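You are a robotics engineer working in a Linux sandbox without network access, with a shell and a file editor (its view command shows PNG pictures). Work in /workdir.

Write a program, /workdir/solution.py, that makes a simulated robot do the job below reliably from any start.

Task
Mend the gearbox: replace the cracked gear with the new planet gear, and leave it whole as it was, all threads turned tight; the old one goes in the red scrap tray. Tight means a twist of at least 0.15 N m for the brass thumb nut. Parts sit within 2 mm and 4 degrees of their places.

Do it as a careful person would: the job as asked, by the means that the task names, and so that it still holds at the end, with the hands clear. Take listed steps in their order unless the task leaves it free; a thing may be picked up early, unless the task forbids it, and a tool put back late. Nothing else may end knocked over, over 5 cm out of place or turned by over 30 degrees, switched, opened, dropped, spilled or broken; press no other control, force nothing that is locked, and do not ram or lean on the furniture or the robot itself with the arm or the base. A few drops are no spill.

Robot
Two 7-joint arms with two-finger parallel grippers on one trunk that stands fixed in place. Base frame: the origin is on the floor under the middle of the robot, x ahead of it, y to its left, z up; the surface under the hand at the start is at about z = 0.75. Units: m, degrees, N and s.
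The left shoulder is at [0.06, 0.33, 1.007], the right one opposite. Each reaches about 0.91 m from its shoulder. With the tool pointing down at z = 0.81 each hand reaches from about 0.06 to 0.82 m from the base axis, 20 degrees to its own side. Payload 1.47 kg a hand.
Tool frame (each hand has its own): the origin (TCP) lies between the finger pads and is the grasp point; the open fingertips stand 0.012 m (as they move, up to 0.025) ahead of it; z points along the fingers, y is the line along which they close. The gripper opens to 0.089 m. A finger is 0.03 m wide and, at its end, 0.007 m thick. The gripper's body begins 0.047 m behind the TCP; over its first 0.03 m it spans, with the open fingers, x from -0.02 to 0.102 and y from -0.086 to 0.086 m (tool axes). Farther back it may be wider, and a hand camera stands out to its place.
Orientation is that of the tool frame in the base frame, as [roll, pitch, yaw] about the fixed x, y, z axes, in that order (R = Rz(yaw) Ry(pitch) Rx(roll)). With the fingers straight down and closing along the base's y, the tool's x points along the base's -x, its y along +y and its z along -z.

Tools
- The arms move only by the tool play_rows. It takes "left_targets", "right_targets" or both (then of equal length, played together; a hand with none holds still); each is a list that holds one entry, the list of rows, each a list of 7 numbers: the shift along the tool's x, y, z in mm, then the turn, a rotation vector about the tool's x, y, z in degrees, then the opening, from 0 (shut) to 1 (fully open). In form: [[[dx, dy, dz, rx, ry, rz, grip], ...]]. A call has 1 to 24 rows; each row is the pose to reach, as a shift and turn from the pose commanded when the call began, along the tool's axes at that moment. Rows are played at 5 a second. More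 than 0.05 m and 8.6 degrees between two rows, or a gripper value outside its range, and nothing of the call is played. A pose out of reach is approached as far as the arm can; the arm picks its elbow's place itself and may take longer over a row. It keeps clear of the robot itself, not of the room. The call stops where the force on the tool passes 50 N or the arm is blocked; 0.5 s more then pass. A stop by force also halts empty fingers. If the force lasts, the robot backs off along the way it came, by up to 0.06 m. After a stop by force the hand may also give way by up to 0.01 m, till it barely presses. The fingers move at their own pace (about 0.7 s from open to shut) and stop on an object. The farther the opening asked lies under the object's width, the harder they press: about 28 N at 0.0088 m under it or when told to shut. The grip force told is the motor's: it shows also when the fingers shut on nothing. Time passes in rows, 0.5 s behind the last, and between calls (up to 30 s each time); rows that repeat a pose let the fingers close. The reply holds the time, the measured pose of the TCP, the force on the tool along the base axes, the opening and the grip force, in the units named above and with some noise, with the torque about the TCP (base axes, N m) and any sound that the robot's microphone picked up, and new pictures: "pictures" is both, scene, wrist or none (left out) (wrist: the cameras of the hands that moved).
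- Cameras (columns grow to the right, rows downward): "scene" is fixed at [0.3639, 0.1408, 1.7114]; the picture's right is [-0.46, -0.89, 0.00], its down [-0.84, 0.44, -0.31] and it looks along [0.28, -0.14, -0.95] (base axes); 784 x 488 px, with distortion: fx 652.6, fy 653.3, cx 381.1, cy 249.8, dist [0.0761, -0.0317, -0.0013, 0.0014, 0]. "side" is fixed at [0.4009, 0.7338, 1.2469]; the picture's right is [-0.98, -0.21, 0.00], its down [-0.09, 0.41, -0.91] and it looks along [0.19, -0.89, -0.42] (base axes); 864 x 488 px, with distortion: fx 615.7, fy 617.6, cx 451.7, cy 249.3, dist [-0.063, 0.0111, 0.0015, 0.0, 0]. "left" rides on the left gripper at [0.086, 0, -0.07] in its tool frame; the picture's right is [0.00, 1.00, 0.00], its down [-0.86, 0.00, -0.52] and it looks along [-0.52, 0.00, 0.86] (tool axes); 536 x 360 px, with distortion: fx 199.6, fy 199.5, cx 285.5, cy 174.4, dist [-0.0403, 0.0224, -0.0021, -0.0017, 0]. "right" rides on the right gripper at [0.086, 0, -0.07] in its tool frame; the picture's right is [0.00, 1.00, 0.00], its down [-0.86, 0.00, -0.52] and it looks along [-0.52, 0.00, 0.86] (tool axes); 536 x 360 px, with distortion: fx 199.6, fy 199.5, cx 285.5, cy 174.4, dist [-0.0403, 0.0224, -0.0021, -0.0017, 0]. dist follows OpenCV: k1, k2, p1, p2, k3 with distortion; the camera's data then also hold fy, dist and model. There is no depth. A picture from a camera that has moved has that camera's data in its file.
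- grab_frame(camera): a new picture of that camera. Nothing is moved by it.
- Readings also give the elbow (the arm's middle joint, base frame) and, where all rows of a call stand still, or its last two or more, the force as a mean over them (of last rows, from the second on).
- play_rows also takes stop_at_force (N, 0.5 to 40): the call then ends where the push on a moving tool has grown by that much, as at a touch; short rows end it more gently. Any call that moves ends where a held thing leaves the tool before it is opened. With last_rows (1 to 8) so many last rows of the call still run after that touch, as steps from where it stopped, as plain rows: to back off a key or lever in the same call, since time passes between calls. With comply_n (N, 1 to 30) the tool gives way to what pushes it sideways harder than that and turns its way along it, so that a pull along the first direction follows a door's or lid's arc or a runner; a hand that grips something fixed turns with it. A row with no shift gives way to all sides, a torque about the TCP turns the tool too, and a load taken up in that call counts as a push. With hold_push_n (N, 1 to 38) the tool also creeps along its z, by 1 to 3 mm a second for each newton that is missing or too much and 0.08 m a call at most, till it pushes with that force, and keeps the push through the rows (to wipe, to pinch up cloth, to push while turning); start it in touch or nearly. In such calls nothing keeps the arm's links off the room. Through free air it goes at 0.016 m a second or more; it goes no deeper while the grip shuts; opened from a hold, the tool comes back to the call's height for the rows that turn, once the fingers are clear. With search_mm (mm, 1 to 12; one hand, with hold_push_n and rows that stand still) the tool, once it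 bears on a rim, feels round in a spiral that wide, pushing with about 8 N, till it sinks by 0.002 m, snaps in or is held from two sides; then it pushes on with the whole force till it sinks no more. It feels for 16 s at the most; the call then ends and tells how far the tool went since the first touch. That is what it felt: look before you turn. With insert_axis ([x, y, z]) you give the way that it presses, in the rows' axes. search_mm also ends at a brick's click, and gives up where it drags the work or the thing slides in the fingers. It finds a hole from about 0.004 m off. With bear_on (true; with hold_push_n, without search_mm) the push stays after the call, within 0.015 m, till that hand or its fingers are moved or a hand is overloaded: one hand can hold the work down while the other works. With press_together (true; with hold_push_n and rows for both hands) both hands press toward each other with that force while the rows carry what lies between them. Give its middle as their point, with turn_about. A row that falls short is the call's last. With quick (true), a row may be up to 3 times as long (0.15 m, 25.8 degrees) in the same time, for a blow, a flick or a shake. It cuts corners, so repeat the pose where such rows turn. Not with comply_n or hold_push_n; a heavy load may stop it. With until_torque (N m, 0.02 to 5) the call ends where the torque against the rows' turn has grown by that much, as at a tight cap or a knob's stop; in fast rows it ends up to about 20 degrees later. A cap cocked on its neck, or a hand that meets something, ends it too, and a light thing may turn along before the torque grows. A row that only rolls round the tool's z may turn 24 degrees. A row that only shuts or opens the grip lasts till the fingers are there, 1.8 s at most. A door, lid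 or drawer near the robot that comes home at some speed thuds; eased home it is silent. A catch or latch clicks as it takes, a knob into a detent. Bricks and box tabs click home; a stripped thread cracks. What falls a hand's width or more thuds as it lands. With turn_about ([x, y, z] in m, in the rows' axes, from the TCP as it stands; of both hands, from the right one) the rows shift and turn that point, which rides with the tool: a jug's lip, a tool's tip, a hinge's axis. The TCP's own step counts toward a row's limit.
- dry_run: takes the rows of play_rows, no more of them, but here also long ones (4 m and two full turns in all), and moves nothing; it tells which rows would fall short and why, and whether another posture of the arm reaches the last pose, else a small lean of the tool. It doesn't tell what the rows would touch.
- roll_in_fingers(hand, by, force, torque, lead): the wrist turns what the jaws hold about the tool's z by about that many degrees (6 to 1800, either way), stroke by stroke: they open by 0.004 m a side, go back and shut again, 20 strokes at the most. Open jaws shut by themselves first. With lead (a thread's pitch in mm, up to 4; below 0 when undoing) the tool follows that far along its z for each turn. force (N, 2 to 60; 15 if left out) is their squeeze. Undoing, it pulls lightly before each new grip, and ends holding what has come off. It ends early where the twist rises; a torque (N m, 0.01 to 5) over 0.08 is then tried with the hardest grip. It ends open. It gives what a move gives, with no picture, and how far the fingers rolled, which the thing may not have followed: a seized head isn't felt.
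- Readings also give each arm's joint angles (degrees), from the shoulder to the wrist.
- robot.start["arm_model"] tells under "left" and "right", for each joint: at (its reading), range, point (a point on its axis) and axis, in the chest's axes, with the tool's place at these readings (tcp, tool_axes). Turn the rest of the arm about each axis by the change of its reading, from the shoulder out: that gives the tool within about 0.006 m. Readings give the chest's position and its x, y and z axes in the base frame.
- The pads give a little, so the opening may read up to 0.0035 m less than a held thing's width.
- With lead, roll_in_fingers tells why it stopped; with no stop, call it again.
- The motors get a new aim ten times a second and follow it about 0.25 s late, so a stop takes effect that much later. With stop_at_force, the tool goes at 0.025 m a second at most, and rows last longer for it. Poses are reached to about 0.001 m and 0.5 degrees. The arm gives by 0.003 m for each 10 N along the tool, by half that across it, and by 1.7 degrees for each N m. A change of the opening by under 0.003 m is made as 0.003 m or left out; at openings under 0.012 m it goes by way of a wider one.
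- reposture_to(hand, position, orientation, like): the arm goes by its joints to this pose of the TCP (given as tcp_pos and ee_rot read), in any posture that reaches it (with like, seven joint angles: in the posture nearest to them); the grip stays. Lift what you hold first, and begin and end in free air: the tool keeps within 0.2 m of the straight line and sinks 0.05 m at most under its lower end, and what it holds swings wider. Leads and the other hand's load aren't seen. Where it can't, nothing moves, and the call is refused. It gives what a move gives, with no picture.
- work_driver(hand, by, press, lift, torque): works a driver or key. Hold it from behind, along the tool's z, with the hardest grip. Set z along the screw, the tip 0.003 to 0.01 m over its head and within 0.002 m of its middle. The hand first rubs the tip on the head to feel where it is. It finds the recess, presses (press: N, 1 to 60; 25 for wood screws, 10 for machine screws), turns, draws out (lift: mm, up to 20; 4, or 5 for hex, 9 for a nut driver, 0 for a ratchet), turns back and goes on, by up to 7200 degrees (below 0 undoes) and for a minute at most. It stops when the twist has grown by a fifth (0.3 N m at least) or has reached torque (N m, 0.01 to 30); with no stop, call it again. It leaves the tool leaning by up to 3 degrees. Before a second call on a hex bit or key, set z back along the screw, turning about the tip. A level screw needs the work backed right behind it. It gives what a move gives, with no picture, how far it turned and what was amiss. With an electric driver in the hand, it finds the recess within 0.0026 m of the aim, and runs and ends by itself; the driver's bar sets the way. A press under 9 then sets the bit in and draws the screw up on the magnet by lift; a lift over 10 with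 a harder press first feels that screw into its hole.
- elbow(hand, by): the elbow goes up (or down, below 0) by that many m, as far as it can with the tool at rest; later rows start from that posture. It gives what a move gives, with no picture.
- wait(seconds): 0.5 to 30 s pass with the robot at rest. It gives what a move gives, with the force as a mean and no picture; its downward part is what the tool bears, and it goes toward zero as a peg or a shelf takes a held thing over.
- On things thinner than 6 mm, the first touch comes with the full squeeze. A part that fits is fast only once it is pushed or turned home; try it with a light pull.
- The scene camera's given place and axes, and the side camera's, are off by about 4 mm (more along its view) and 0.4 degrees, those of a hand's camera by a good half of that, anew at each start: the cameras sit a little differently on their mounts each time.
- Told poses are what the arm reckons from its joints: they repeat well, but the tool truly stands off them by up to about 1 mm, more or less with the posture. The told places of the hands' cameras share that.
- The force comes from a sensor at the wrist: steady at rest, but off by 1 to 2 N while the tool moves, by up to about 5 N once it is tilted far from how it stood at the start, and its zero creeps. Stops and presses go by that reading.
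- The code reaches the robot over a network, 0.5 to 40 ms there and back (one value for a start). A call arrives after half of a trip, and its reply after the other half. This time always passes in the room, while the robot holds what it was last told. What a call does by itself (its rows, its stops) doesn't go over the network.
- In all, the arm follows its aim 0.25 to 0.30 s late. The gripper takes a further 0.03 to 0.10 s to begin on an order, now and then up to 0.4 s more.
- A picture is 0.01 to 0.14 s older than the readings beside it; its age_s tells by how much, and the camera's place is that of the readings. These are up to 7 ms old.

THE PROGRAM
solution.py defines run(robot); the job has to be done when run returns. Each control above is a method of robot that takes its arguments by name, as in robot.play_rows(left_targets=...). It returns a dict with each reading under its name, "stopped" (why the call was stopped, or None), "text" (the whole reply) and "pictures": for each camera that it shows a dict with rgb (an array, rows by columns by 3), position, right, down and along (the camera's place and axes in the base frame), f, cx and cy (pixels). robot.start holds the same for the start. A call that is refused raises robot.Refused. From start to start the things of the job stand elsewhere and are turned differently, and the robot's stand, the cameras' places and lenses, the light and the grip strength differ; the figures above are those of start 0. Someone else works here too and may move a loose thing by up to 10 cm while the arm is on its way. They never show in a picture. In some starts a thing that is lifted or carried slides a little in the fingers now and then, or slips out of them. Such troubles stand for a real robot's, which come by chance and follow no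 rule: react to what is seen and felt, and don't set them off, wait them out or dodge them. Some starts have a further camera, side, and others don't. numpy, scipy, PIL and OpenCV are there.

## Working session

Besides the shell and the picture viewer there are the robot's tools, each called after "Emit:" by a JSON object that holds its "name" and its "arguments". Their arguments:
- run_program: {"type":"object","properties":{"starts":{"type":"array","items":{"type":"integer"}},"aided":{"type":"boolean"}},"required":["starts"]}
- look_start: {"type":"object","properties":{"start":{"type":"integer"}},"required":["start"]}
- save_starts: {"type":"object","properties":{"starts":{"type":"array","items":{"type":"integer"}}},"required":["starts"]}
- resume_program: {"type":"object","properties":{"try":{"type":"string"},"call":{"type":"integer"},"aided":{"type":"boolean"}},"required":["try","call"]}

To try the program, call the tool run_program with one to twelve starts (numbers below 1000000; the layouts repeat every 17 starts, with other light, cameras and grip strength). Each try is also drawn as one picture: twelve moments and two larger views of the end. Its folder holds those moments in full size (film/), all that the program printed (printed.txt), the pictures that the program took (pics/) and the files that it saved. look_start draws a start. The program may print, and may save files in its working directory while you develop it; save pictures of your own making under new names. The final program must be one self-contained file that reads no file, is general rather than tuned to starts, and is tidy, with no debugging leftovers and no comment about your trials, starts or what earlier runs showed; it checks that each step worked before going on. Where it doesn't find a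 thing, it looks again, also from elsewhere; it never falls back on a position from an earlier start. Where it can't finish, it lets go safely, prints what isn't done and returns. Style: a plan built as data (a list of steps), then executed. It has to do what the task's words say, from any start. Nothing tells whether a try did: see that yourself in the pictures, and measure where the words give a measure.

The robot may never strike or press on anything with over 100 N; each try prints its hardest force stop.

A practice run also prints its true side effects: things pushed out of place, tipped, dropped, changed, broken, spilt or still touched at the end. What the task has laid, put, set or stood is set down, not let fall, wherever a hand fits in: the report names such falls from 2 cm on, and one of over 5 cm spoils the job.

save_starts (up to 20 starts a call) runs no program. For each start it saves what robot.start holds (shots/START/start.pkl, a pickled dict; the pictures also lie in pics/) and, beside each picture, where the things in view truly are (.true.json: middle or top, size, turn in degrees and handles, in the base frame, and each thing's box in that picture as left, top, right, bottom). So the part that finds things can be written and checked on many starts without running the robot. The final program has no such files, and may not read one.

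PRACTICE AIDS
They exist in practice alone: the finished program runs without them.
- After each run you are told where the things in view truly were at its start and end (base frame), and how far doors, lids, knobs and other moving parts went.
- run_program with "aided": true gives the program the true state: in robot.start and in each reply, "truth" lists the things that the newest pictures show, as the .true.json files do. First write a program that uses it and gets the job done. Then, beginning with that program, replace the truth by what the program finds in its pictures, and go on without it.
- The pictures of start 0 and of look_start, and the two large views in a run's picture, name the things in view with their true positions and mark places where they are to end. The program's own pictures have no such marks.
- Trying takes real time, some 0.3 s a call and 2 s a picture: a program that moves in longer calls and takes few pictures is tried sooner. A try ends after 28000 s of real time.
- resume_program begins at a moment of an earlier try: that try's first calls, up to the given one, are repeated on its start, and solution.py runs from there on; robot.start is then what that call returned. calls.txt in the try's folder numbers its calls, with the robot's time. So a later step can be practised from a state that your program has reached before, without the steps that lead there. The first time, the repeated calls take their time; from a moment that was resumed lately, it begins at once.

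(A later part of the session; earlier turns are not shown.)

```bash
cd /workdir; mkdir -p v; cat > tools.py <<'E'
import cv2, numpy as np
def crop(path, box, s, out):
    im=cv2.imread(path); l,t,r,b=box
    cv2.imwrite(out, cv2.resize(im[t:b,l:r],None,fx=s,fy=s,interpolation=cv2.INTER_CUBIC))
E
python3 -c "
from tools import *
crop('shots/0/pics/000_scene.png',(110,0,480,230),4,'v/a.png')
crop('shots/0/pics/000_scene.png',(250,220,450,370),7,'v/b.png')
crop('shots/0/pics/000_side.png',(330,240,500,460),5,'v/c.png')
crop('shots/0/pics/000_side.png',(90,110,380,420),4,'v/d.png')
"
python3 - <<'E'
import json,pickle
for s in range(17):
    d=pickle.load(open(f'/workdir/shots/{s}/start.pkl','rb'))
    print('==',s,d['left_tcp_pos'],d['right_tcp_pos'],d['chest position'],list(d['pictures']),[ (p['rgb'].shape[:2],p['f']) for p in d['pictures'].values()], d['pictures']['scene']['position'])
    T={}
    for c in ['scene','left','right','side']:
        for t in json.load(open(f'/workdir/shots/{s}/pics/000_{c}.true.json'))['things']:
            T[(t['name'],tuple(t.get('centre',t.get('top'))))]=t
    for k,t in T.items(): print('   ',k,t['size'],t['yaw'])
E
```

```text
== 0 [0.4217, 0.1904, 1.0537] [0.4233, -0.1868, 1.0705] [0.0, 0.0001, 1.007] ['scene', 'right', 'left', 'side'] [((488, 784), 652.6), ((360, 536), 199.6), ((360, 536), 199.6), ((488, 864), 615.7)] [0.3639 0.1408 1.7114]
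    ('sun gear', (0.586, 0.03, 0.811)) [0.028, 0.028, 0.02] -90.0
    ('planet gear', (0.616, 0.03, 0.811)) [0.04, 0.039, 0.02] 10.0
    ('planet gear', (0.583, 0.2, 0.762)) [0.04, 0.039, 0.02] 28.0
    ('planet gear', (0.571, 0.004, 0.811)) [0.04, 0.039, 0.02] -110.0
    ('ring gear', (0.586, 0.03, 0.811)) [0.148, 0.112, 0.02] -90.0
    ('gearbox cover', (0.586, 0.03, 0.826)) [0.112, 0.112, 0.008] -90.0
    ('brass thumb nut', (0.616, 0.03, 0.837)) [0.023, 0.023, 0.015] -90.0
    ('brass thumb nut', (0.571, 0.056, 0.837)) [0.023, 0.023, 0.015] -90.0
    ('brass thumb nut', (0.571, 0.004, 0.837)) [0.023, 0.023, 0.015] -90.0
    ('cracked gear', (0.571, 0.056, 0.811)) [0.04, 0.039, 0.02] 130.0
    ('scrap', (0.693, -0.154, 0.756)) [0.094, 0.069] 91.0
    ('nozzle case', (0.471, 0.365, 0.773)) [0.021, 0.04, 0.046] -90.0
    ('glue stick', (0.561, 0.365, 0.793)) [0.026, 0.026, 0.086] -90.0
    ('grease pot', (0.471, 0.445, 0.771)) [0.041, 0.041, 0.043] -90.0
    ('cleaner bottle', (0.561, 0.445, 0.8)) [0.032, 0.032, 0.1] -90.0
    ('red scrap tray', (0.693, -0.154, 0.763)) [0.1, 0.075, 0.022] 91.0
== 1 [0.4253, 0.247, 1.0312] [0.4323, -0.1649, 1.0574] [0.0, -0.0002, 1.007] ['scene', 'right', 'left', 'side'] [((488, 784), 652.6), ((360, 536), 199.6), ((360, 536), 199.6), ((488, 864), 642.1)] [ 0.3964 -0.0763  1.738 ]
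    ('sun gear', (0.586, 0.08, 0.811)) [0.028, 0.028, 0.02] -90.0
    ('planet gear', (0.616, 0.08, 0.811)) [0.04, 0.039, 0.02] 10.0
    ('planet gear', (0.497, 0.144, 0.762)) [0.04, 0.039, 0.02] 4.0
    ('planet gear', (0.571, 0.054, 0.811)) [0.04, 0.039, 0.02] -110.0
    ('ring gear', (0.586, 0.08, 0.811)) [0.148, 0.112, 0.02] -90.0
    ('gearbox cover', (0.586, 0.08, 0.826)) [0.112, 0.112, 0.008] -90.0
    ('brass thumb nut', (0.616, 0.08, 0.837)) [0.023, 0.023, 0.015] -90.0
    ('brass thumb nut', (0.571, 0.106, 0.837)) [0.023, 0.023, 0.015] -90.0
    ('brass thumb nut', (0.571, 0.054, 0.837)) [0.023, 0.023, 0.015] -90.0
    ('cracked gear', (0.571, 0.106, 0.811)) [0.04, 0.039, 0.02] 130.0
    ('scrap', (0.699, -0.052, 0.756)) [0.094, 0.069] 94.0
    ('nozzle case', (0.471, 0.415, 0.773)) [0.021, 0.04, 0.046] -90.0
    ('glue stick', (0.561, 0.415, 0.793)) [0.026, 0.026, 0.086] -90.0
    ('grease pot', (0.471, 0.495, 0.771)) [0.041, 0.041, 0.043] -90.0
    ('cleaner bottle', (0.561, 0.495, 0.8)) [0.032, 0.032, 0.1] -90.0
    ('red scrap tray', (0.699, -0.052, 0.763)) [0.1, 0.075, 0.022] 94.0
== 2 [0.3904, 0.2483, 1.046] [0.4219, -0.1901, 1.0466] [0.0, 0.0, 1.0071] ['scene', 'right', 'left', 'side'] [((488, 784), 643.7), ((360, 536), 199.6), ((360, 536), 199.6), ((488, 864), 642.1)] [ 0.2865 -0.1471  1.6816]
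    ('sun gear', (0.586, 0.08, 0.811)) [0.028, 0.028, 0.02] -90.0
    ('planet gear', (0.616, 0.08, 0.811)) [0.04, 0.039, 0.02] 10.0
    ('planet gear', (0.574, -0.02, 0.762)) [0.04, 0.039, 0.02] 117.0
    ('planet gear', (0.571, 0.054, 0.811)) [0.04, 0.039, 0.02] -110.0
    ('ring gear', (0.586, 0.08, 0.811)) [0.148, 0.112, 0.02] -90.0
    ('gearbox cover', (0.586, 0.08, 0.826)) [0.112, 0.112, 0.008] -90.0
    ('brass thumb nut', (0.616, 0.08, 0.837)) [0.023, 0.023, 0.015] -90.0
    ('brass thumb nut', (0.571, 0.106, 0.837)) [0.023, 0.023, 0.015] -90.0
    ('brass thumb nut', (0.571, 0.054, 0.837)) [0.023, 0.023, 0.015] -90.0
    ('cracked gear', (0.571, 0.106, 0.811)) [0.04, 0.039, 0.02] 130.0
    ('scrap', (0.716, -0.09, 0.756)) [0.094, 0.069] -90.0
    ('nozzle case', (0.471, 0.415, 0.773)) [0.021, 0.04, 0.046] -90.0
    ('glue stick', (0.561, 0.415, 0.793)) [0.026, 0.026, 0.086] -90.0
    ('grease pot', (0.471, 0.495, 0.771)) [0.041, 0.041, 0.043] -90.0
    ('cleaner bottle', (0.561, 0.495, 0.8)) [0.032, 0.032, 0.1] -90.0
    ('red scrap tray', (0.716, -0.09, 0.763)) [0.1, 0.075, 0.022] -90.0
== 3 [0.3796, 0.2638, 1.122] [0.4357, -0.1557, 1.0624] [0.0, -0.0, 1.007] ['scene', 'right', 'left', 'side'] [((488, 784), 652.6), ((360, 536), 199.6), ((360, 536), 199.6), ((488, 864), 642.1)] [0.2569 0.0551 1.6847]
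    ('sun gear', (0.586, 0.08, 0.811)) [0.028, 0.028, 0.02] -90.0
    ('planet gear', (0.616, 0.08, 0.811)) [0.04, 0.039, 0.02] 10.0
    ('planet gear', (0.619, 0.171, 0.762)) [0.04, 0.039, 0.02] -43.0
    ('planet gear', (0.571, 0.054, 0.811)) [0.04, 0.039, 0.02] -110.0
    ('ring gear', (0.586, 0.08, 0.811)) [0.148, 0.112, 0.02] -90.0
    ('gearbox cover', (0.586, 0.08, 0.826)) [0.112, 0.112, 0.008] -90.0
    ('brass thumb nut', (0.616, 0.08, 0.837)) [0.023, 0.023, 0.015] -90.0
    ('brass thumb nut', (0.571, 0.106, 0.837)) [0.023, 0.023, 0.015] -90.0
    ('brass thumb nut', (0.571, 0.054, 0.837)) [0.023, 0.023, 0.015] -90.0
    ('cracked gear', (0.571, 0.106, 0.811)) [0.04, 0.039, 0.02] 130.0
    ('scrap', (0.56, -0.076, 0.756)) [0.094, 0.069] 144.0
    ('red scrap tray', (0.56, -0.076, 0.763)) [0.1, 0.075, 0.022] 144.0
    ('nozzle case', (0.471, 0.415, 0.773)) [0.021, 0.04, 0.046] -90.0
    ('glue stick', (0.561, 0.415, 0.793)) [0.026, 0.026, 0.086] -90.0
    ('grease pot', (0.471, 0.495, 0.771)) [0.041, 0.041, 0.043] -90.0
    ('cleaner bottle', (0.561, 0.495, 0.8)) [0.032, 0.032, 0.1] -90.0
== 4 [0.4378, 0.1491, 1.0635] [0.3555, -0.1634, 1.1317] [0.0002, -0.0002, 1.0069] ['scene', 'right', 'left', 'side'] [((488, 784), 580.7), ((360, 536), 199.6), ((360, 536), 199.6), ((488, 864), 642.1)] [0.4334 0.0045 1.7306]
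    ('sun gear', (0.636, -0.02, 0.811)) [0.028, 0.028, 0.02] -90.0
    ('planet gear', (0.666, -0.02, 0.811)) [0.04, 0.039, 0.02] 10.0
    ('planet gear', (0.585, -0.1, 0.762)) [0.04, 0.039, 0.02] 173.0
    ('planet gear', (0.621, -0.046, 0.811)) [0.04, 0.039, 0.02] -110.0
    ('ring gear', (0.636, -0.02, 0.811)) [0.148, 0.112, 0.02] -90.0
    ('gearbox cover', (0.636, -0.02, 0.826)) [0.112, 0.112, 0.008] -90.0
    ('brass thumb nut', (0.666, -0.02, 0.837)) [0.023, 0.023, 0.015] -90.0
    ('brass thumb nut', (0.621, 0.006, 0.837)) [0.023, 0.023, 0.015] -90.0
    ('brass thumb nut', (0.621, -0.046, 0.837)) [0.023, 0.023, 0.015] -90.0
    ('cracked gear', (0.621, 0.006, 0.811)) [0.04, 0.039, 0.02] 130.0
    ('scrap', (0.766, -0.19, 0.756)) [0.094, 0.069] -90.0
    ('nozzle case', (0.521, 0.315, 0.773)) [0.021, 0.04, 0.046] -90.0
    ('glue stick', (0.611, 0.315, 0.793)) [0.026, 0.026, 0.086] -90.0
    ('grease pot', (0.521, 0.395, 0.771)) [0.041, 0.041, 0.043] -90.0
    ('cleaner bottle', (0.611, 0.395, 0.8)) [0.032, 0.032, 0.1] -90.0
== 5 [0.4122, 0.2116, 1.0788] [0.4368, -0.1523, 1.0552] [0.0001, 0.0001, 1.007] ['scene', 'right', 'left', 'side'] [((488, 784), 652.6), ((360, 536), 199.6), ((360, 536), 199.6), ((488, 864), 642.1)] [0.248  0.004  1.6475]
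    ('sun gear', (0.586, 0.08, 0.811)) [0.028, 0.028, 0.02] -90.0
    ('planet gear', (0.616, 0.08, 0.811)) [0.04, 0.039, 0.02] 10.0
    ('planet gear', (0.674, 0.017, 0.762)) [0.04, 0.039, 0.02] -97.0
    ('planet gear', (0.571, 0.054, 0.811)) [0.04, 0.039, 0.02] -110.0
    ('ring gear', (0.586, 0.08, 0.811)) [0.148, 0.112, 0.02] -90.0
    ('gearbox cover', (0.586, 0.08, 0.826)) [0.112, 0.112, 0.008] -90.0
    ('brass thumb nut', (0.616, 0.08, 0.837)) [0.023, 0.023, 0.015] -90.0
    ('brass thumb nut', (0.571, 0.106, 0.837)) [0.023, 0.023, 0.015] -90.0
    ('brass thumb nut', (0.571, 0.054, 0.837)) [0.023, 0.023, 0.015] -90.0
    ('cracked gear', (0.571, 0.106, 0.811)) [0.04, 0.039, 0.02] 130.0
    ('scrap', (0.633, -0.088, 0.756)) [0.094, 0.069] -41.0
    ('red scrap tray', (0.633, -0.088, 0.763)) [0.1, 0.075, 0.022] -41.0
    ('nozzle case', (0.471, 0.415, 0.773)) [0.021, 0.04, 0.046] -90.0
    ('glue stick', (0.561, 0.415, 0.793)) [0.026, 0.026, 0.086] -90.0
    ('grease pot', (0.471, 0.495, 0.771)) [0.041, 0.041, 0.043] -90.0
    ('cleaner bottle', (0.561, 0.495, 0.8)) [0.032, 0.032, 0.1] -90.0
== 6 [0.4088, 0.2167, 1.0909] [0.4515, -0.1011, 1.0512] [-0.0001, -0.0001, 1.0071] ['scene', 'right', 'left', 'side'] [((488, 784), 652.6), ((360, 536), 199.6), ((360, 536), 199.6), ((488, 864), 642.1)] [0.3923 0.2596 1.6966]
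    ('sun gear', (0.586, 0.08, 0.811)) [0.028, 0.028, 0.02] -90.0
    ('planet gear', (0.616, 0.08, 0.811)) [0.04, 0.039, 0.02] 10.0
    ('planet gear', (0.551, -0.126, 0.762)) [0.04, 0.039, 0.02] 149.0
    ('planet gear', (0.571, 0.054, 0.811)) [0.04, 0.039, 0.02] -110.0
    ('ring gear', (0.586, 0.08, 0.811)) [0.148, 0.112, 0.02] -90.0
    ('gearbox cover', (0.586, 0.08, 0.826)) [0.112, 0.112, 0.008] -90.0
    ('brass thumb nut', (0.616, 0.08, 0.837)) [0.023, 0.023, 0.015] -90.0
    ('brass thumb nut', (0.571, 0.106, 0.837)) [0.023, 0.023, 0.015] -90.0
    ('brass thumb nut', (0.571, 0.054, 0.837)) [0.023, 0.023, 0.015] -90.0
    ('cracked gear', (0.571, 0.106, 0.811)) [0.04, 0.039, 0.02] 130.0
    ('scrap', (0.69, 0.083, 0.756)) [0.094, 0.069] 80.0
    ('nozzle case', (0.471, 0.415, 0.773)) [0.021, 0.04, 0.046] -90.0
    ('glue stick', (0.561, 0.415, 0.793)) [0.026, 0.026, 0.086] -90.0
    ('red scrap tray', (0.69, 0.083, 0.763)) [0.1, 0.075, 0.022] 80.0
    ('grease pot', (0.471, 0.495, 0.771)) [0.041, 0.041, 0.043] -90.0
    ('cleaner bottle', (0.561, 0.495, 0.8)) [0.032, 0.032, 0.1] -90.0
== 7 [0.4307, 0.1696, 1.0453] [0.3665, -0.1374, 1.0802] [-0.0001, -0.0001, 1.007] ['scene', 'right', 'left', 'side'] [((488, 784), 620.9), ((360, 536), 199.6), ((360, 536), 199.6), ((488, 864), 642.1)] [ 0.4432 -0.1066  1.7004]
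    ('sun gear', (0.636, 0.03, 0.811)) [0.028, 0.028, 0.02] -90.0
    ('planet gear', (0.666, 0.03, 0.811)) [0.04, 0.039, 0.02] 10.0
    ('planet gear', (0.749, -0.088, 0.762)) [0.04, 0.039, 0.02] -171.0
    ('planet gear', (0.621, 0.004, 0.811)) [0.04, 0.039, 0.02] -110.0
    ('ring gear', (0.636, 0.03, 0.811)) [0.148, 0.112, 0.02] -90.0
    ('gearbox cover', (0.636, 0.03, 0.826)) [0.112, 0.112, 0.008] -90.0
    ('brass thumb nut', (0.666, 0.03, 0.837)) [0.023, 0.023, 0.015] -90.0
    ('brass thumb nut', (0.621, 0.056, 0.837)) [0.023, 0.023, 0.015] -90.0
    ('brass thumb nut', (0.621, 0.004, 0.837)) [0.023, 0.023, 0.015] -90.0
    ('cracked gear', (0.621, 0.056, 0.811)) [0.04, 0.039, 0.02] 130.0
    ('scrap', (0.62, -0.134, 0.756)) [0.094, 0.069] 148.0
    ('nozzle case', (0.521, 0.365, 0.773)) [0.021, 0.04, 0.046] -90.0
    ('glue stick', (0.611, 0.365, 0.793)) [0.026, 0.026, 0.086] -90.0
    ('grease pot', (0.521, 0.445, 0.771)) [0.041, 0.041, 0.043] -90.0
    ('red scrap tray', (0.62, -0.134, 0.763)) [0.1, 0.075, 0.022] 148.0
    ('cleaner bottle', (0.611, 0.445, 0.8)) [0.032, 0.032, 0.1] -90.0
== 8 [0.3637, 0.1448, 1.1067] [0.3801, -0.0948, 1.1011] [-0.0, 0.0001, 1.0072] ['scene', 'right', 'left', 'side'] [((488, 784), 652.6), ((360, 536), 199.6), ((360, 536), 199.6), ((488, 864), 642.1)] [0.2488 0.0718 1.6745]
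    ('sun gear', (0.586, 0.08, 0.811)) [0.028, 0.028, 0.02] -90.0
    ('planet gear', (0.616, 0.08, 0.811)) [0.04, 0.039, 0.02] 10.0
    ('planet gear', (0.596, -0.028, 0.762)) [0.04, 0.039, 0.02] -158.0
    ('planet gear', (0.571, 0.054, 0.811)) [0.04, 0.039, 0.02] -110.0
    ('ring gear', (0.586, 0.08, 0.811)) [0.148, 0.112, 0.02] -90.0
    ('gearbox cover', (0.586, 0.08, 0.826)) [0.112, 0.112, 0.008] -90.0
    ('brass thumb nut', (0.616, 0.08, 0.837)) [0.023, 0.023, 0.015] -90.0
    ('brass thumb nut', (0.571, 0.106, 0.837)) [0.023, 0.023, 0.015] -90.0
    ('brass thumb nut', (0.571, 0.054, 0.837)) [0.023, 0.023, 0.015] -90.0
    ('cracked gear', (0.571, 0.106, 0.811)) [0.04, 0.039, 0.02] 130.0
    ('scrap', (0.716, -0.09, 0.756)) [0.094, 0.069] -90.0
    ('nozzle case', (0.471, 0.415, 0.773)) [0.021, 0.04, 0.046] -90.0
== 9 [0.4063, 0.2219, 1.0268] [0.3794, -0.0953, 1.1148] [-0.0001, -0.0001, 1.007] ['scene', 'right', 'left', 'side'] [((488, 784), 618.8), ((360, 536), 199.6), ((360, 536), 199.6), ((488, 864), 642.1)] [0.3342 0.1049 1.7258]
    ('sun gear', (0.586, 0.08, 0.811)) [0.028, 0.028, 0.02] -90.0
    ('planet gear', (0.616, 0.08, 0.811)) [0.04, 0.039, 0.02] 10.0
    ('planet gear', (0.581, 0.179, 0.762)) [0.04, 0.039, 0.02] -20.0
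    ('planet gear', (0.571, 0.054, 0.811)) [0.04, 0.039, 0.02] -110.0
    ('ring gear', (0.586, 0.08, 0.811)) [0.148, 0.112, 0.02] -90.0
    ('gearbox cover', (0.586, 0.08, 0.826)) [0.112, 0.112, 0.008] -90.0
    ('brass thumb nut', (0.616, 0.08, 0.837)) [0.023, 0.023, 0.015] -90.0
    ('brass thumb nut', (0.571, 0.106, 0.837)) [0.023, 0.023, 0.015] -90.0
    ('brass thumb nut', (0.571, 0.054, 0.837)) [0.023, 0.023, 0.015] -90.0
    ('cracked gear', (0.571, 0.106, 0.811)) [0.04, 0.039, 0.02] 130.0
    ('scrap', (0.506, -0.053, 0.756)) [0.094, 0.069] 55.0
    ('nozzle case', (0.471, 0.415, 0.773)) [0.021, 0.04, 0.046] -90.0
    ('glue stick', (0.561, 0.415, 0.793)) [0.026, 0.026, 0.086] -90.0
    ('grease pot', (0.471, 0.495, 0.771)) [0.041, 0.041, 0.043] -90.0
    ('red scrap tray', (0.506, -0.053, 0.763)) [0.1, 0.075, 0.022] 55.0
    ('cleaner bottle', (0.561, 0.495, 0.8)) [0.032, 0.032, 0.1] -90.0
== 10 [0.4362, 0.1557, 1.0268] [0.4412, -0.1408, 1.0663] [-0.0, -0.0001, 1.007] ['scene', 'right', 'left', 'side'] [((488, 784), 596.0), ((360, 536), 199.6), ((360, 536), 199.6), ((488, 864), 642.1)] [0.2561 0.0743 1.6841]
    ('sun gear', (0.586, 0.03, 0.811)) [0.028, 0.028, 0.02] -90.0
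    ('planet gear', (0.616, 0.03, 0.811)) [0.04, 0.039, 0.02] 10.0
    ('planet gear', (0.516, -0.05, 0.762)) [0.04, 0.039, 0.02] 154.0
    ('planet gear', (0.571, 0.004, 0.811)) [0.04, 0.039, 0.02] -110.0
    ('ring gear', (0.586, 0.03, 0.811)) [0.148, 0.112, 0.02] -90.0
    ('gearbox cover', (0.586, 0.03, 0.826)) [0.112, 0.112, 0.008] -90.0
    ('brass thumb nut', (0.616, 0.03, 0.837)) [0.023, 0.023, 0.015] -90.0
    ('brass thumb nut', (0.571, 0.056, 0.837)) [0.023, 0.023, 0.015] -90.0
    ('brass thumb nut', (0.571, 0.004, 0.837)) [0.023, 0.023, 0.015] -90.0
    ('cracked gear', (0.571, 0.056, 0.811)) [0.04, 0.039, 0.02] 130.0
    ('scrap', (0.695, 0.026, 0.756)) [0.094, 0.069] 145.0
    ('nozzle case', (0.471, 0.365, 0.773)) [0.021, 0.04, 0.046] -90.0
    ('glue stick', (0.561, 0.365, 0.793)) [0.026, 0.026, 0.086] -90.0
    ('grease pot', (0.471, 0.445, 0.771)) [0.041, 0.041, 0.043] -90.0
    ('cleaner bottle', (0.561, 0.445, 0.8)) [0.032, 0.032, 0.1] -90.0
    ('red scrap tray', (0.695, 0.026, 0.763)) [0.1, 0.075, 0.022] 145.0
== 11 [0.4173, 0.1999, 1.0881] [0.3816, -0.0877, 1.1291] [0.0002, 0.0001, 1.007] ['scene', 'right', 'left', 'side'] [((488, 784), 652.6), ((360, 536), 199.6), ((360, 536), 199.6), ((488, 864), 642.1)] [0.2864 0.0511 1.7006]
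    ('sun gear', (0.586, 0.08, 0.811)) [0.028, 0.028, 0.02] -90.0
    ('planet gear', (0.616, 0.08, 0.811)) [0.04, 0.039, 0.02] 10.0
    ('planet gear', (0.652, 0.148, 0.762)) [0.04, 0.039, 0.02] -86.0
    ('planet gear', (0.571, 0.054, 0.811)) [0.04, 0.039, 0.02] -110.0
    ('ring gear', (0.586, 0.08, 0.811)) [0.148, 0.112, 0.02] -90.0
    ('gearbox cover', (0.586, 0.08, 0.826)) [0.112, 0.112, 0.008] -90.0
    ('brass thumb nut', (0.616, 0.08, 0.837)) [0.023, 0.023, 0.015] -90.0
    ('brass thumb nut', (0.571, 0.106, 0.837)) [0.023, 0.023, 0.015] -90.0
    ('brass thumb nut', (0.571, 0.054, 0.837)) [0.023, 0.023, 0.015] -90.0
    ('cracked gear', (0.571, 0.106, 0.811)) [0.04, 0.039, 0.02] 130.0
    ('scrap', (0.716, -0.09, 0.756)) [0.094, 0.069] -90.0
    ('nozzle case', (0.471, 0.415, 0.773)) [0.021, 0.04, 0.046] -90.0
    ('glue stick', (0.561, 0.415, 0.793)) [0.026, 0.026, 0.086] -90.0
    ('grease pot', (0.471, 0.495, 0.771)) [0.041, 0.041, 0.043] -90.0
    ('cleaner bottle', (0.561, 0.495, 0.8)) [0.032, 0.032, 0.1] -90.0
== 12 [0.4066, 0.2207, 1.0502] [0.4337, -0.1612, 1.0291] [0.0001, -0.0001, 1.007] ['scene', 'right', 'left', 'side'] [((488, 784), 599.5), ((360, 536), 199.6), ((360, 536), 199.6), ((488, 864), 642.1)] [ 0.4733 -0.1191  1.6827]
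    ('sun gear', (0.636, 0.03, 0.811)) [0.028, 0.028, 0.02] -90.0
    ('planet gear', (0.666, 0.03, 0.811)) [0.04, 0.039, 0.02] 10.0
    ('planet gear', (0.728, 0.054, 0.762)) [0.04, 0.039, 0.02] 176.0
    ('planet gear', (0.621, 0.004, 0.811)) [0.04, 0.039, 0.02] -110.0
    ('ring gear', (0.636, 0.03, 0.811)) [0.148, 0.112, 0.02] -90.0
    ('gearbox cover', (0.636, 0.03, 0.826)) [0.112, 0.112, 0.008] -90.0
    ('brass thumb nut', (0.666, 0.03, 0.837)) [0.023, 0.023, 0.015] -90.0
    ('brass thumb nut', (0.621, 0.056, 0.837)) [0.023, 0.023, 0.015] -90.0
    ('brass thumb nut', (0.621, 0.004, 0.837)) [0.023, 0.023, 0.015] -90.0
    ('cracked gear', (0.621, 0.056, 0.811)) [0.04, 0.039, 0.02] 130.0
    ('scrap', (0.679, -0.125, 0.756)) [0.094, 0.069] -153.0
    ('nozzle case', (0.521, 0.365, 0.773)) [0.021, 0.04, 0.046] -90.0
    ('glue stick', (0.611, 0.365, 0.793)) [0.026, 0.026, 0.086] -90.0
    ('red scrap tray', (0.679, -0.125, 0.763)) [0.1, 0.075, 0.022] -153.0
    ('grease pot', (0.521, 0.445, 0.771)) [0.041, 0.041, 0.043] -90.0
    ('cleaner bottle', (0.611, 0.445, 0.8)) [0.032, 0.032, 0.1] -90.0
== 13 [0.4183, 0.1964, 1.0796] [0.3478, -0.1819, 1.1091] [-0.0, 0.0001, 1.0071] ['scene', 'right', 'left', 'side'] [((488, 784), 491.4), ((360, 536), 199.6), ((360, 536), 199.6), ((488, 864), 642.1)] [ 0.3106 -0.0646  1.7578]
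    ('sun gear', (0.586, -0.02, 0.811)) [0.028, 0.028, 0.02] -90.0
    ('planet gear', (0.616, -0.02, 0.811)) [0.04, 0.039, 0.02] 10.0
    ('planet gear', (0.426, -0.091, 0.76)) [0.04, 0.039, 0.02] 101.0
    ('planet gear', (0.571, -0.046, 0.811)) [0.04, 0.039, 0.02] -110.0
    ('ring gear', (0.586, -0.02, 0.811)) [0.148, 0.112, 0.02] -90.0
    ('gearbox cover', (0.586, -0.02, 0.826)) [0.112, 0.112, 0.008] -90.0
    ('brass thumb nut', (0.616, -0.02, 0.837)) [0.023, 0.023, 0.015] -90.0
    ('brass thumb nut', (0.571, 0.006, 0.837)) [0.023, 0.023, 0.015] -90.0
    ('brass thumb nut', (0.571, -0.046, 0.837)) [0.023, 0.023, 0.015] -90.0
    ('cracked gear', (0.571, 0.006, 0.811)) [0.04, 0.039, 0.02] 130.0
    ('scrap', (0.543, 0.101, 0.756)) [0.094, 0.069] -17.0
    ('nozzle case', (0.471, 0.315, 0.773)) [0.021, 0.04, 0.046] -90.0
    ('glue stick', (0.561, 0.315, 0.793)) [0.026, 0.026, 0.086] -90.0
    ('red scrap tray', (0.543, 0.101, 0.763)) [0.1, 0.075, 0.022] -17.0
    ('grease pot', (0.471, 0.395, 0.771)) [0.041, 0.041, 0.043] -90.0
    ('cleaner bottle', (0.561, 0.395, 0.8)) [0.032, 0.032, 0.1] -90.0
== 14 [0.3998, 0.2317, 1.0413] [0.3788, -0.097, 1.1049] [-0.0003, -0.0001, 1.007] ['scene', 'right', 'left', 'side'] [((488, 784), 652.6), ((360, 536), 199.6), ((360, 536), 199.6), ((488, 864), 609.8)] [0.377  0.0424 1.6906]
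    ('sun gear', (0.686, 0.08, 0.811)) [0.028, 0.028, 0.02] -90.0
    ('planet gear', (0.716, 0.08, 0.811)) [0.04, 0.039, 0.02] 10.0
    ('planet gear', (0.641, 0.215, 0.762)) [0.04, 0.039, 0.02] 39.0
    ('planet gear', (0.671, 0.054, 0.811)) [0.04, 0.039, 0.02] -110.0
    ('ring gear', (0.686, 0.08, 0.811)) [0.148, 0.112, 0.02] -90.0
    ('gearbox cover', (0.686, 0.08, 0.826)) [0.112, 0.112, 0.008] -90.0
    ('brass thumb nut', (0.716, 0.08, 0.837)) [0.023, 0.023, 0.015] -90.0
    ('brass thumb nut', (0.671, 0.106, 0.837)) [0.023, 0.023, 0.015] -90.0
    ('brass thumb nut', (0.671, 0.054, 0.837)) [0.023, 0.023, 0.015] -90.0
    ('cracked gear', (0.671, 0.106, 0.811)) [0.04, 0.039, 0.02] 130.0
    ('scrap', (0.683, -0.119, 0.756)) [0.094, 0.069] 150.0
    ('nozzle case', (0.571, 0.415, 0.773)) [0.021, 0.04, 0.046] -90.0
    ('glue stick', (0.661, 0.415, 0.793)) [0.026, 0.026, 0.086] -90.0
    ('grease pot', (0.571, 0.495, 0.771)) [0.041, 0.041, 0.043] -90.0
    ('cleaner bottle', (0.661, 0.495, 0.8)) [0.032, 0.032, 0.1] -90.0
== 15 [0.3499, 0.1762, 1.1158] [0.4343, -0.1593, 1.0261] [0.0001, 0.0001, 1.0069] ['scene', 'right', 'left', 'side'] [((488, 784), 652.6), ((360, 536), 199.6), ((360, 536), 199.6), ((488, 864), 642.1)] [0.3886 0.209  1.7207]
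    ('sun gear', (0.586, 0.08, 0.811)) [0.028, 0.028, 0.02] -90.0
    ('planet gear', (0.616, 0.08, 0.811)) [0.04, 0.039, 0.02] 10.0
    ('planet gear', (0.532, -0.181, 0.762)) [0.04, 0.039, 0.02] -137.0
    ('planet gear', (0.571, 0.054, 0.811)) [0.04, 0.039, 0.02] -110.0
    ('ring gear', (0.586, 0.08, 0.811)) [0.148, 0.112, 0.02] -90.0
    ('gearbox cover', (0.586, 0.08, 0.826)) [0.112, 0.112, 0.008] -90.0
    ('brass thumb nut', (0.616, 0.08, 0.837)) [0.023, 0.023, 0.015] -90.0
    ('brass thumb nut', (0.571, 0.106, 0.837)) [0.023, 0.023, 0.015] -90.0
    ('brass thumb nut', (0.571, 0.054, 0.837)) [0.023, 0.023, 0.015] -90.0
    ('cracked gear', (0.571, 0.106, 0.811)) [0.04, 0.039, 0.02] 130.0
    ('scrap', (0.705, -0.014, 0.756)) [0.094, 0.069] -99.0
    ('red scrap tray', (0.705, -0.014, 0.763)) [0.1, 0.075, 0.022] -99.0
    ('nozzle case', (0.471, 0.415, 0.773)) [0.021, 0.04, 0.046] -90.0
== 16 [0.3546, 0.1675, 1.1176] [0.3684, -0.1323, 1.1292] [-0.0002, -0.0001, 1.0069] ['scene', 'right', 'left', 'side'] [((488, 784), 652.6), ((360, 536), 199.6), ((360, 536), 199.6), ((488, 864), 642.1)] [0.5694 0.1216 1.7142]
    ('sun gear', (0.586, 0.08, 0.811)) [0.028, 0.028, 0.02] -90.0
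    ('planet gear', (0.616, 0.08, 0.811)) [0.04, 0.039, 0.02] 10.0
    ('planet gear', (0.534, -0.052, 0.762)) [0.04, 0.039, 0.02] -134.0
    ('planet gear', (0.571, 0.054, 0.811)) [0.04, 0.039, 0.02] -110.0
    ('ring gear', (0.586, 0.08, 0.811)) [0.148, 0.112, 0.02] -90.0
    ('gearbox cover', (0.586, 0.08, 0.826)) [0.112, 0.112, 0.008] -90.0
    ('brass thumb nut', (0.616, 0.08, 0.837)) [0.023, 0.023, 0.015] -90.0
    ('brass thumb nut', (0.571, 0.106, 0.837)) [0.023, 0.023, 0.015] -90.0
    ('brass thumb nut', (0.571, 0.054, 0.837)) [0.023, 0.023, 0.015] -90.0
    ('cracked gear', (0.571, 0.106, 0.811)) [0.04, 0.039, 0.02] 130.0
    ('scrap', (0.636, -0.097, 0.756)) [0.094, 0.069] -8.0
    ('nozzle case', (0.471, 0.415, 0.773)) [0.021, 0.04, 0.046] -90.0
```

View /workdir/v/a.png

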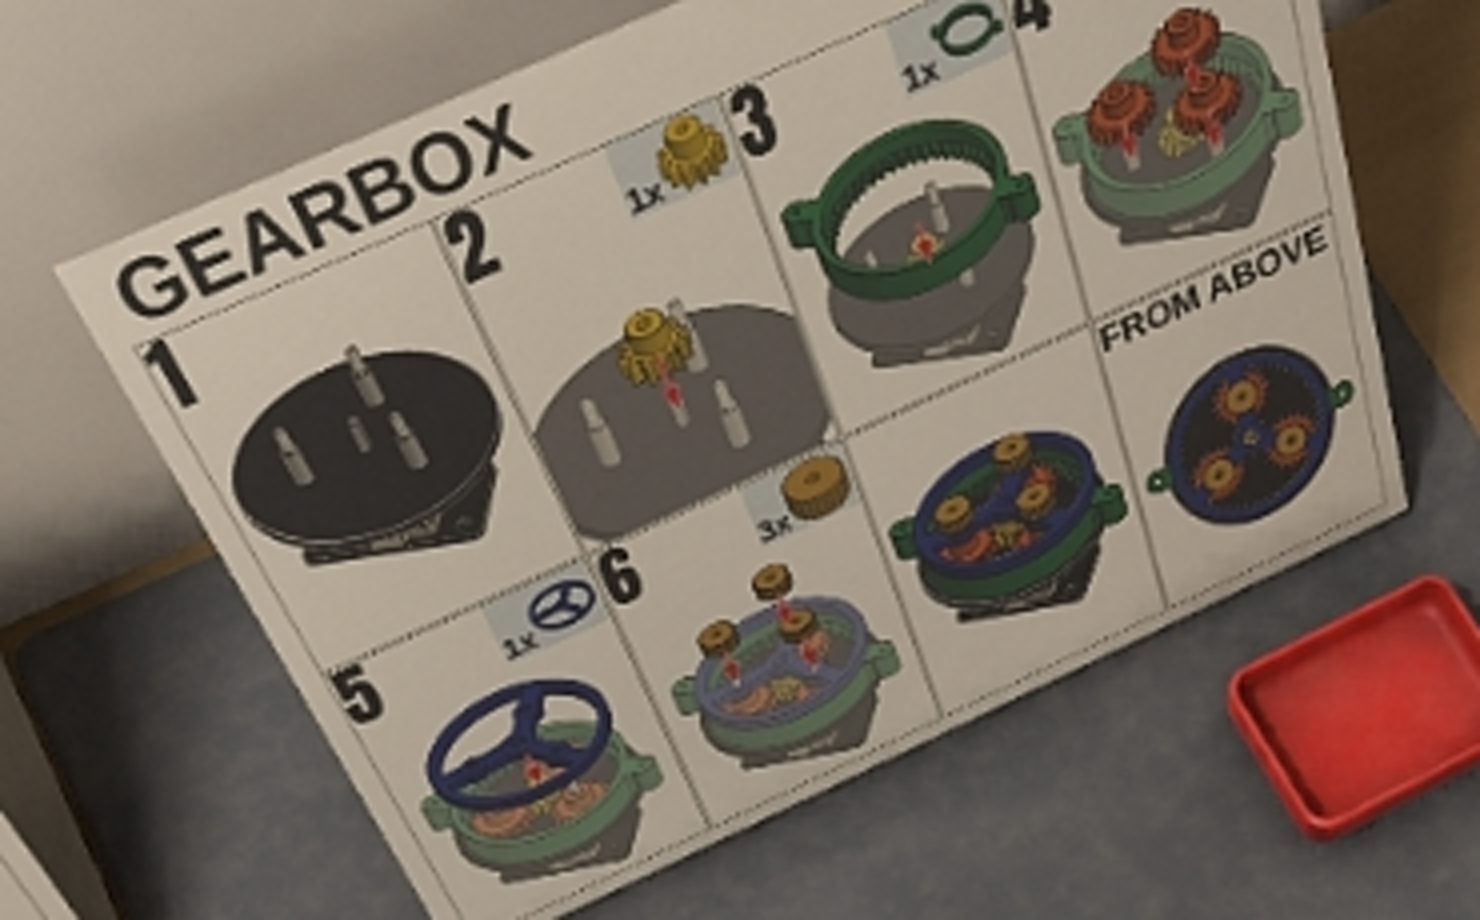

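View /workdir/v/b.png

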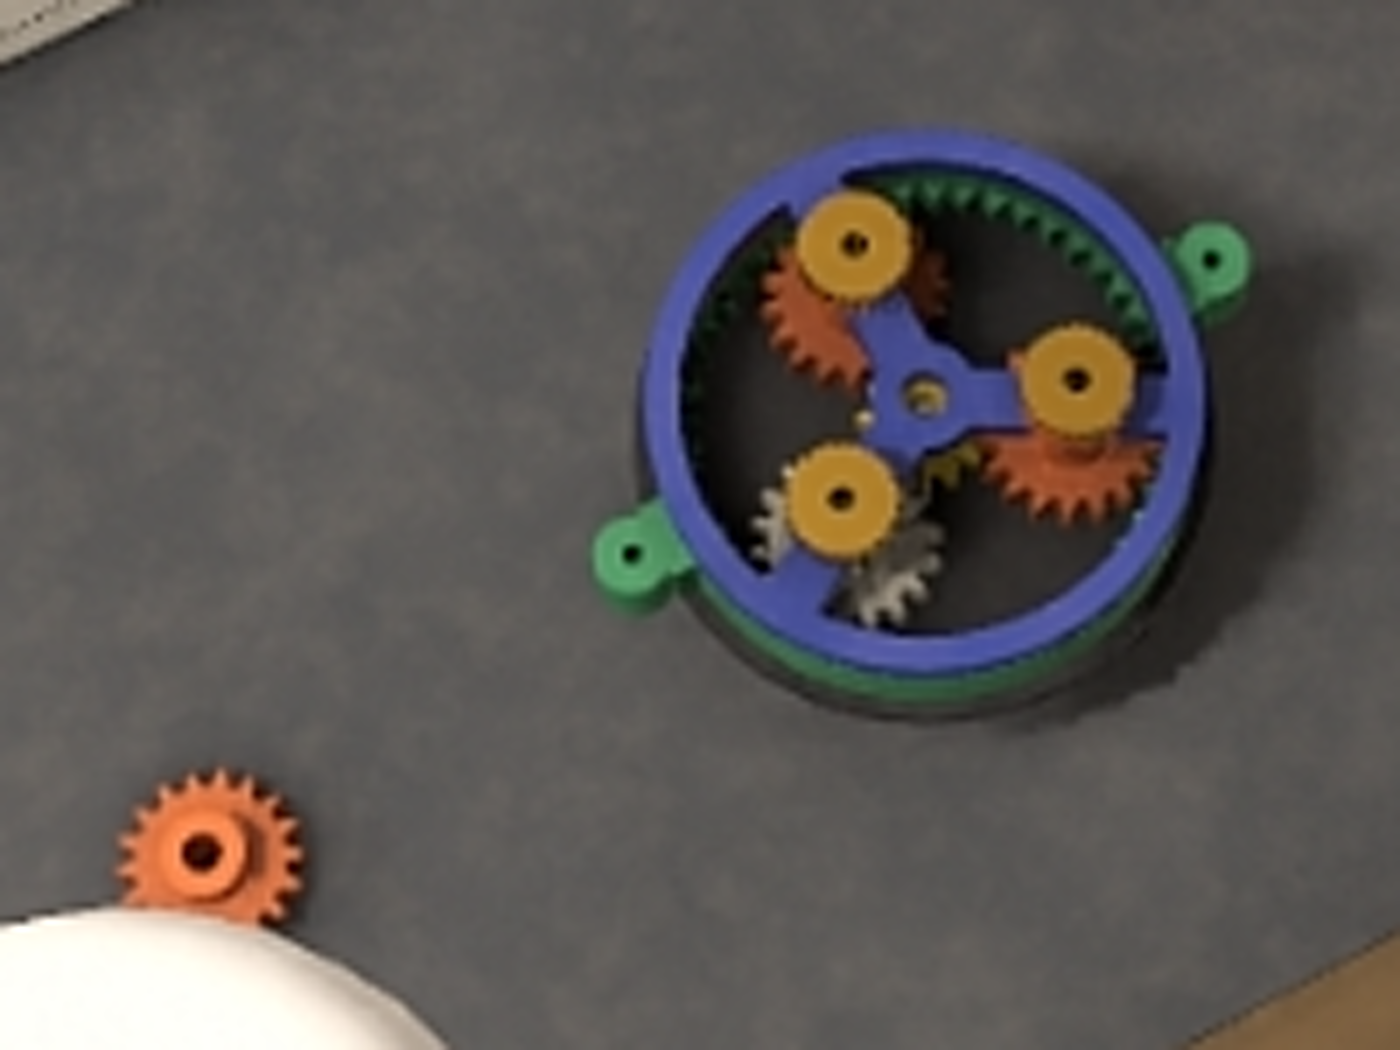

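View /workdir/v/c.png

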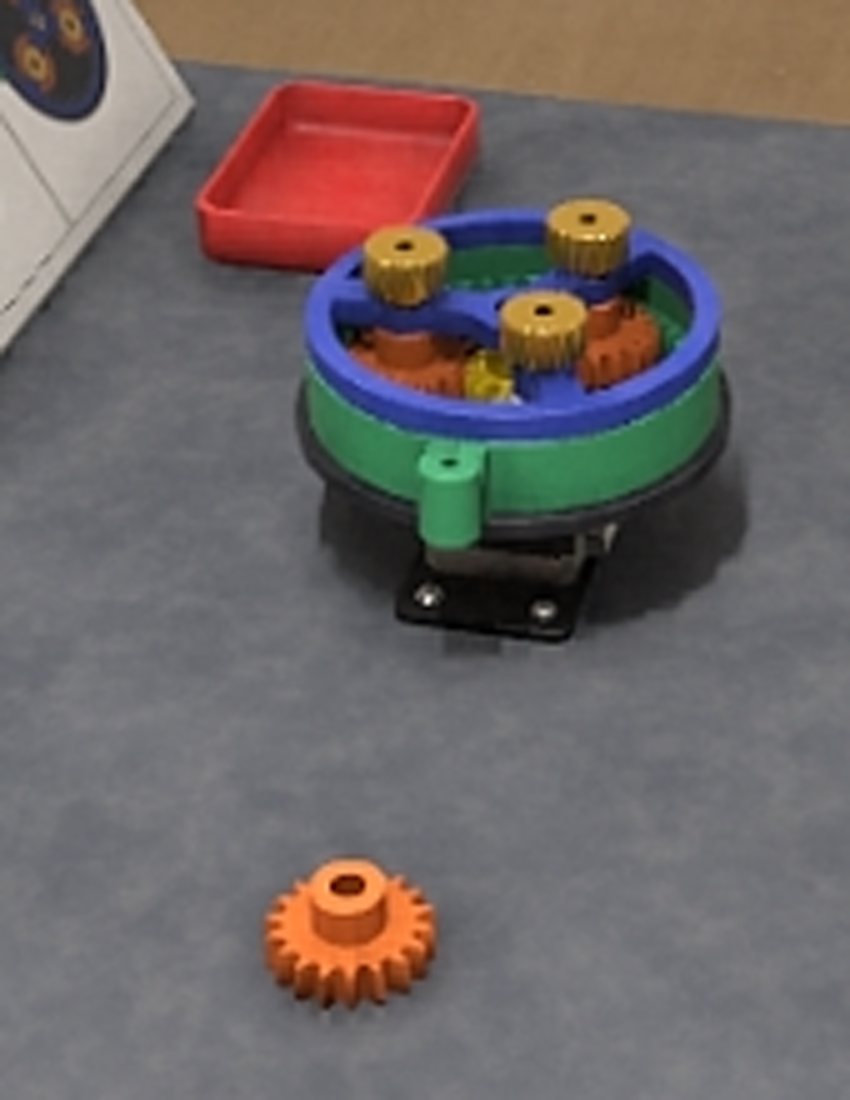

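```bash
cd /workdir; python3 - <<'E'
import cv2,numpy as np
for k,ss in enumerate([range(0,6),range(6,12),range(12,17)]):
    ims=[cv2.imread(f'shots/{s}/pics/000_scene.png') for s in ss]
    for im,s in zip(ims,ss): cv2.putText(im,str(s),(5,25),0,1,(0,255,255),2)
    while len(ims)<6: ims.append(ims[0]*0)
    cv2.imwrite(f'v/m{k}.png',np.vstack([np.hstack(ims[i:i+2]) for i in (0,2,4)]))
E
```

```text
(no output)
```

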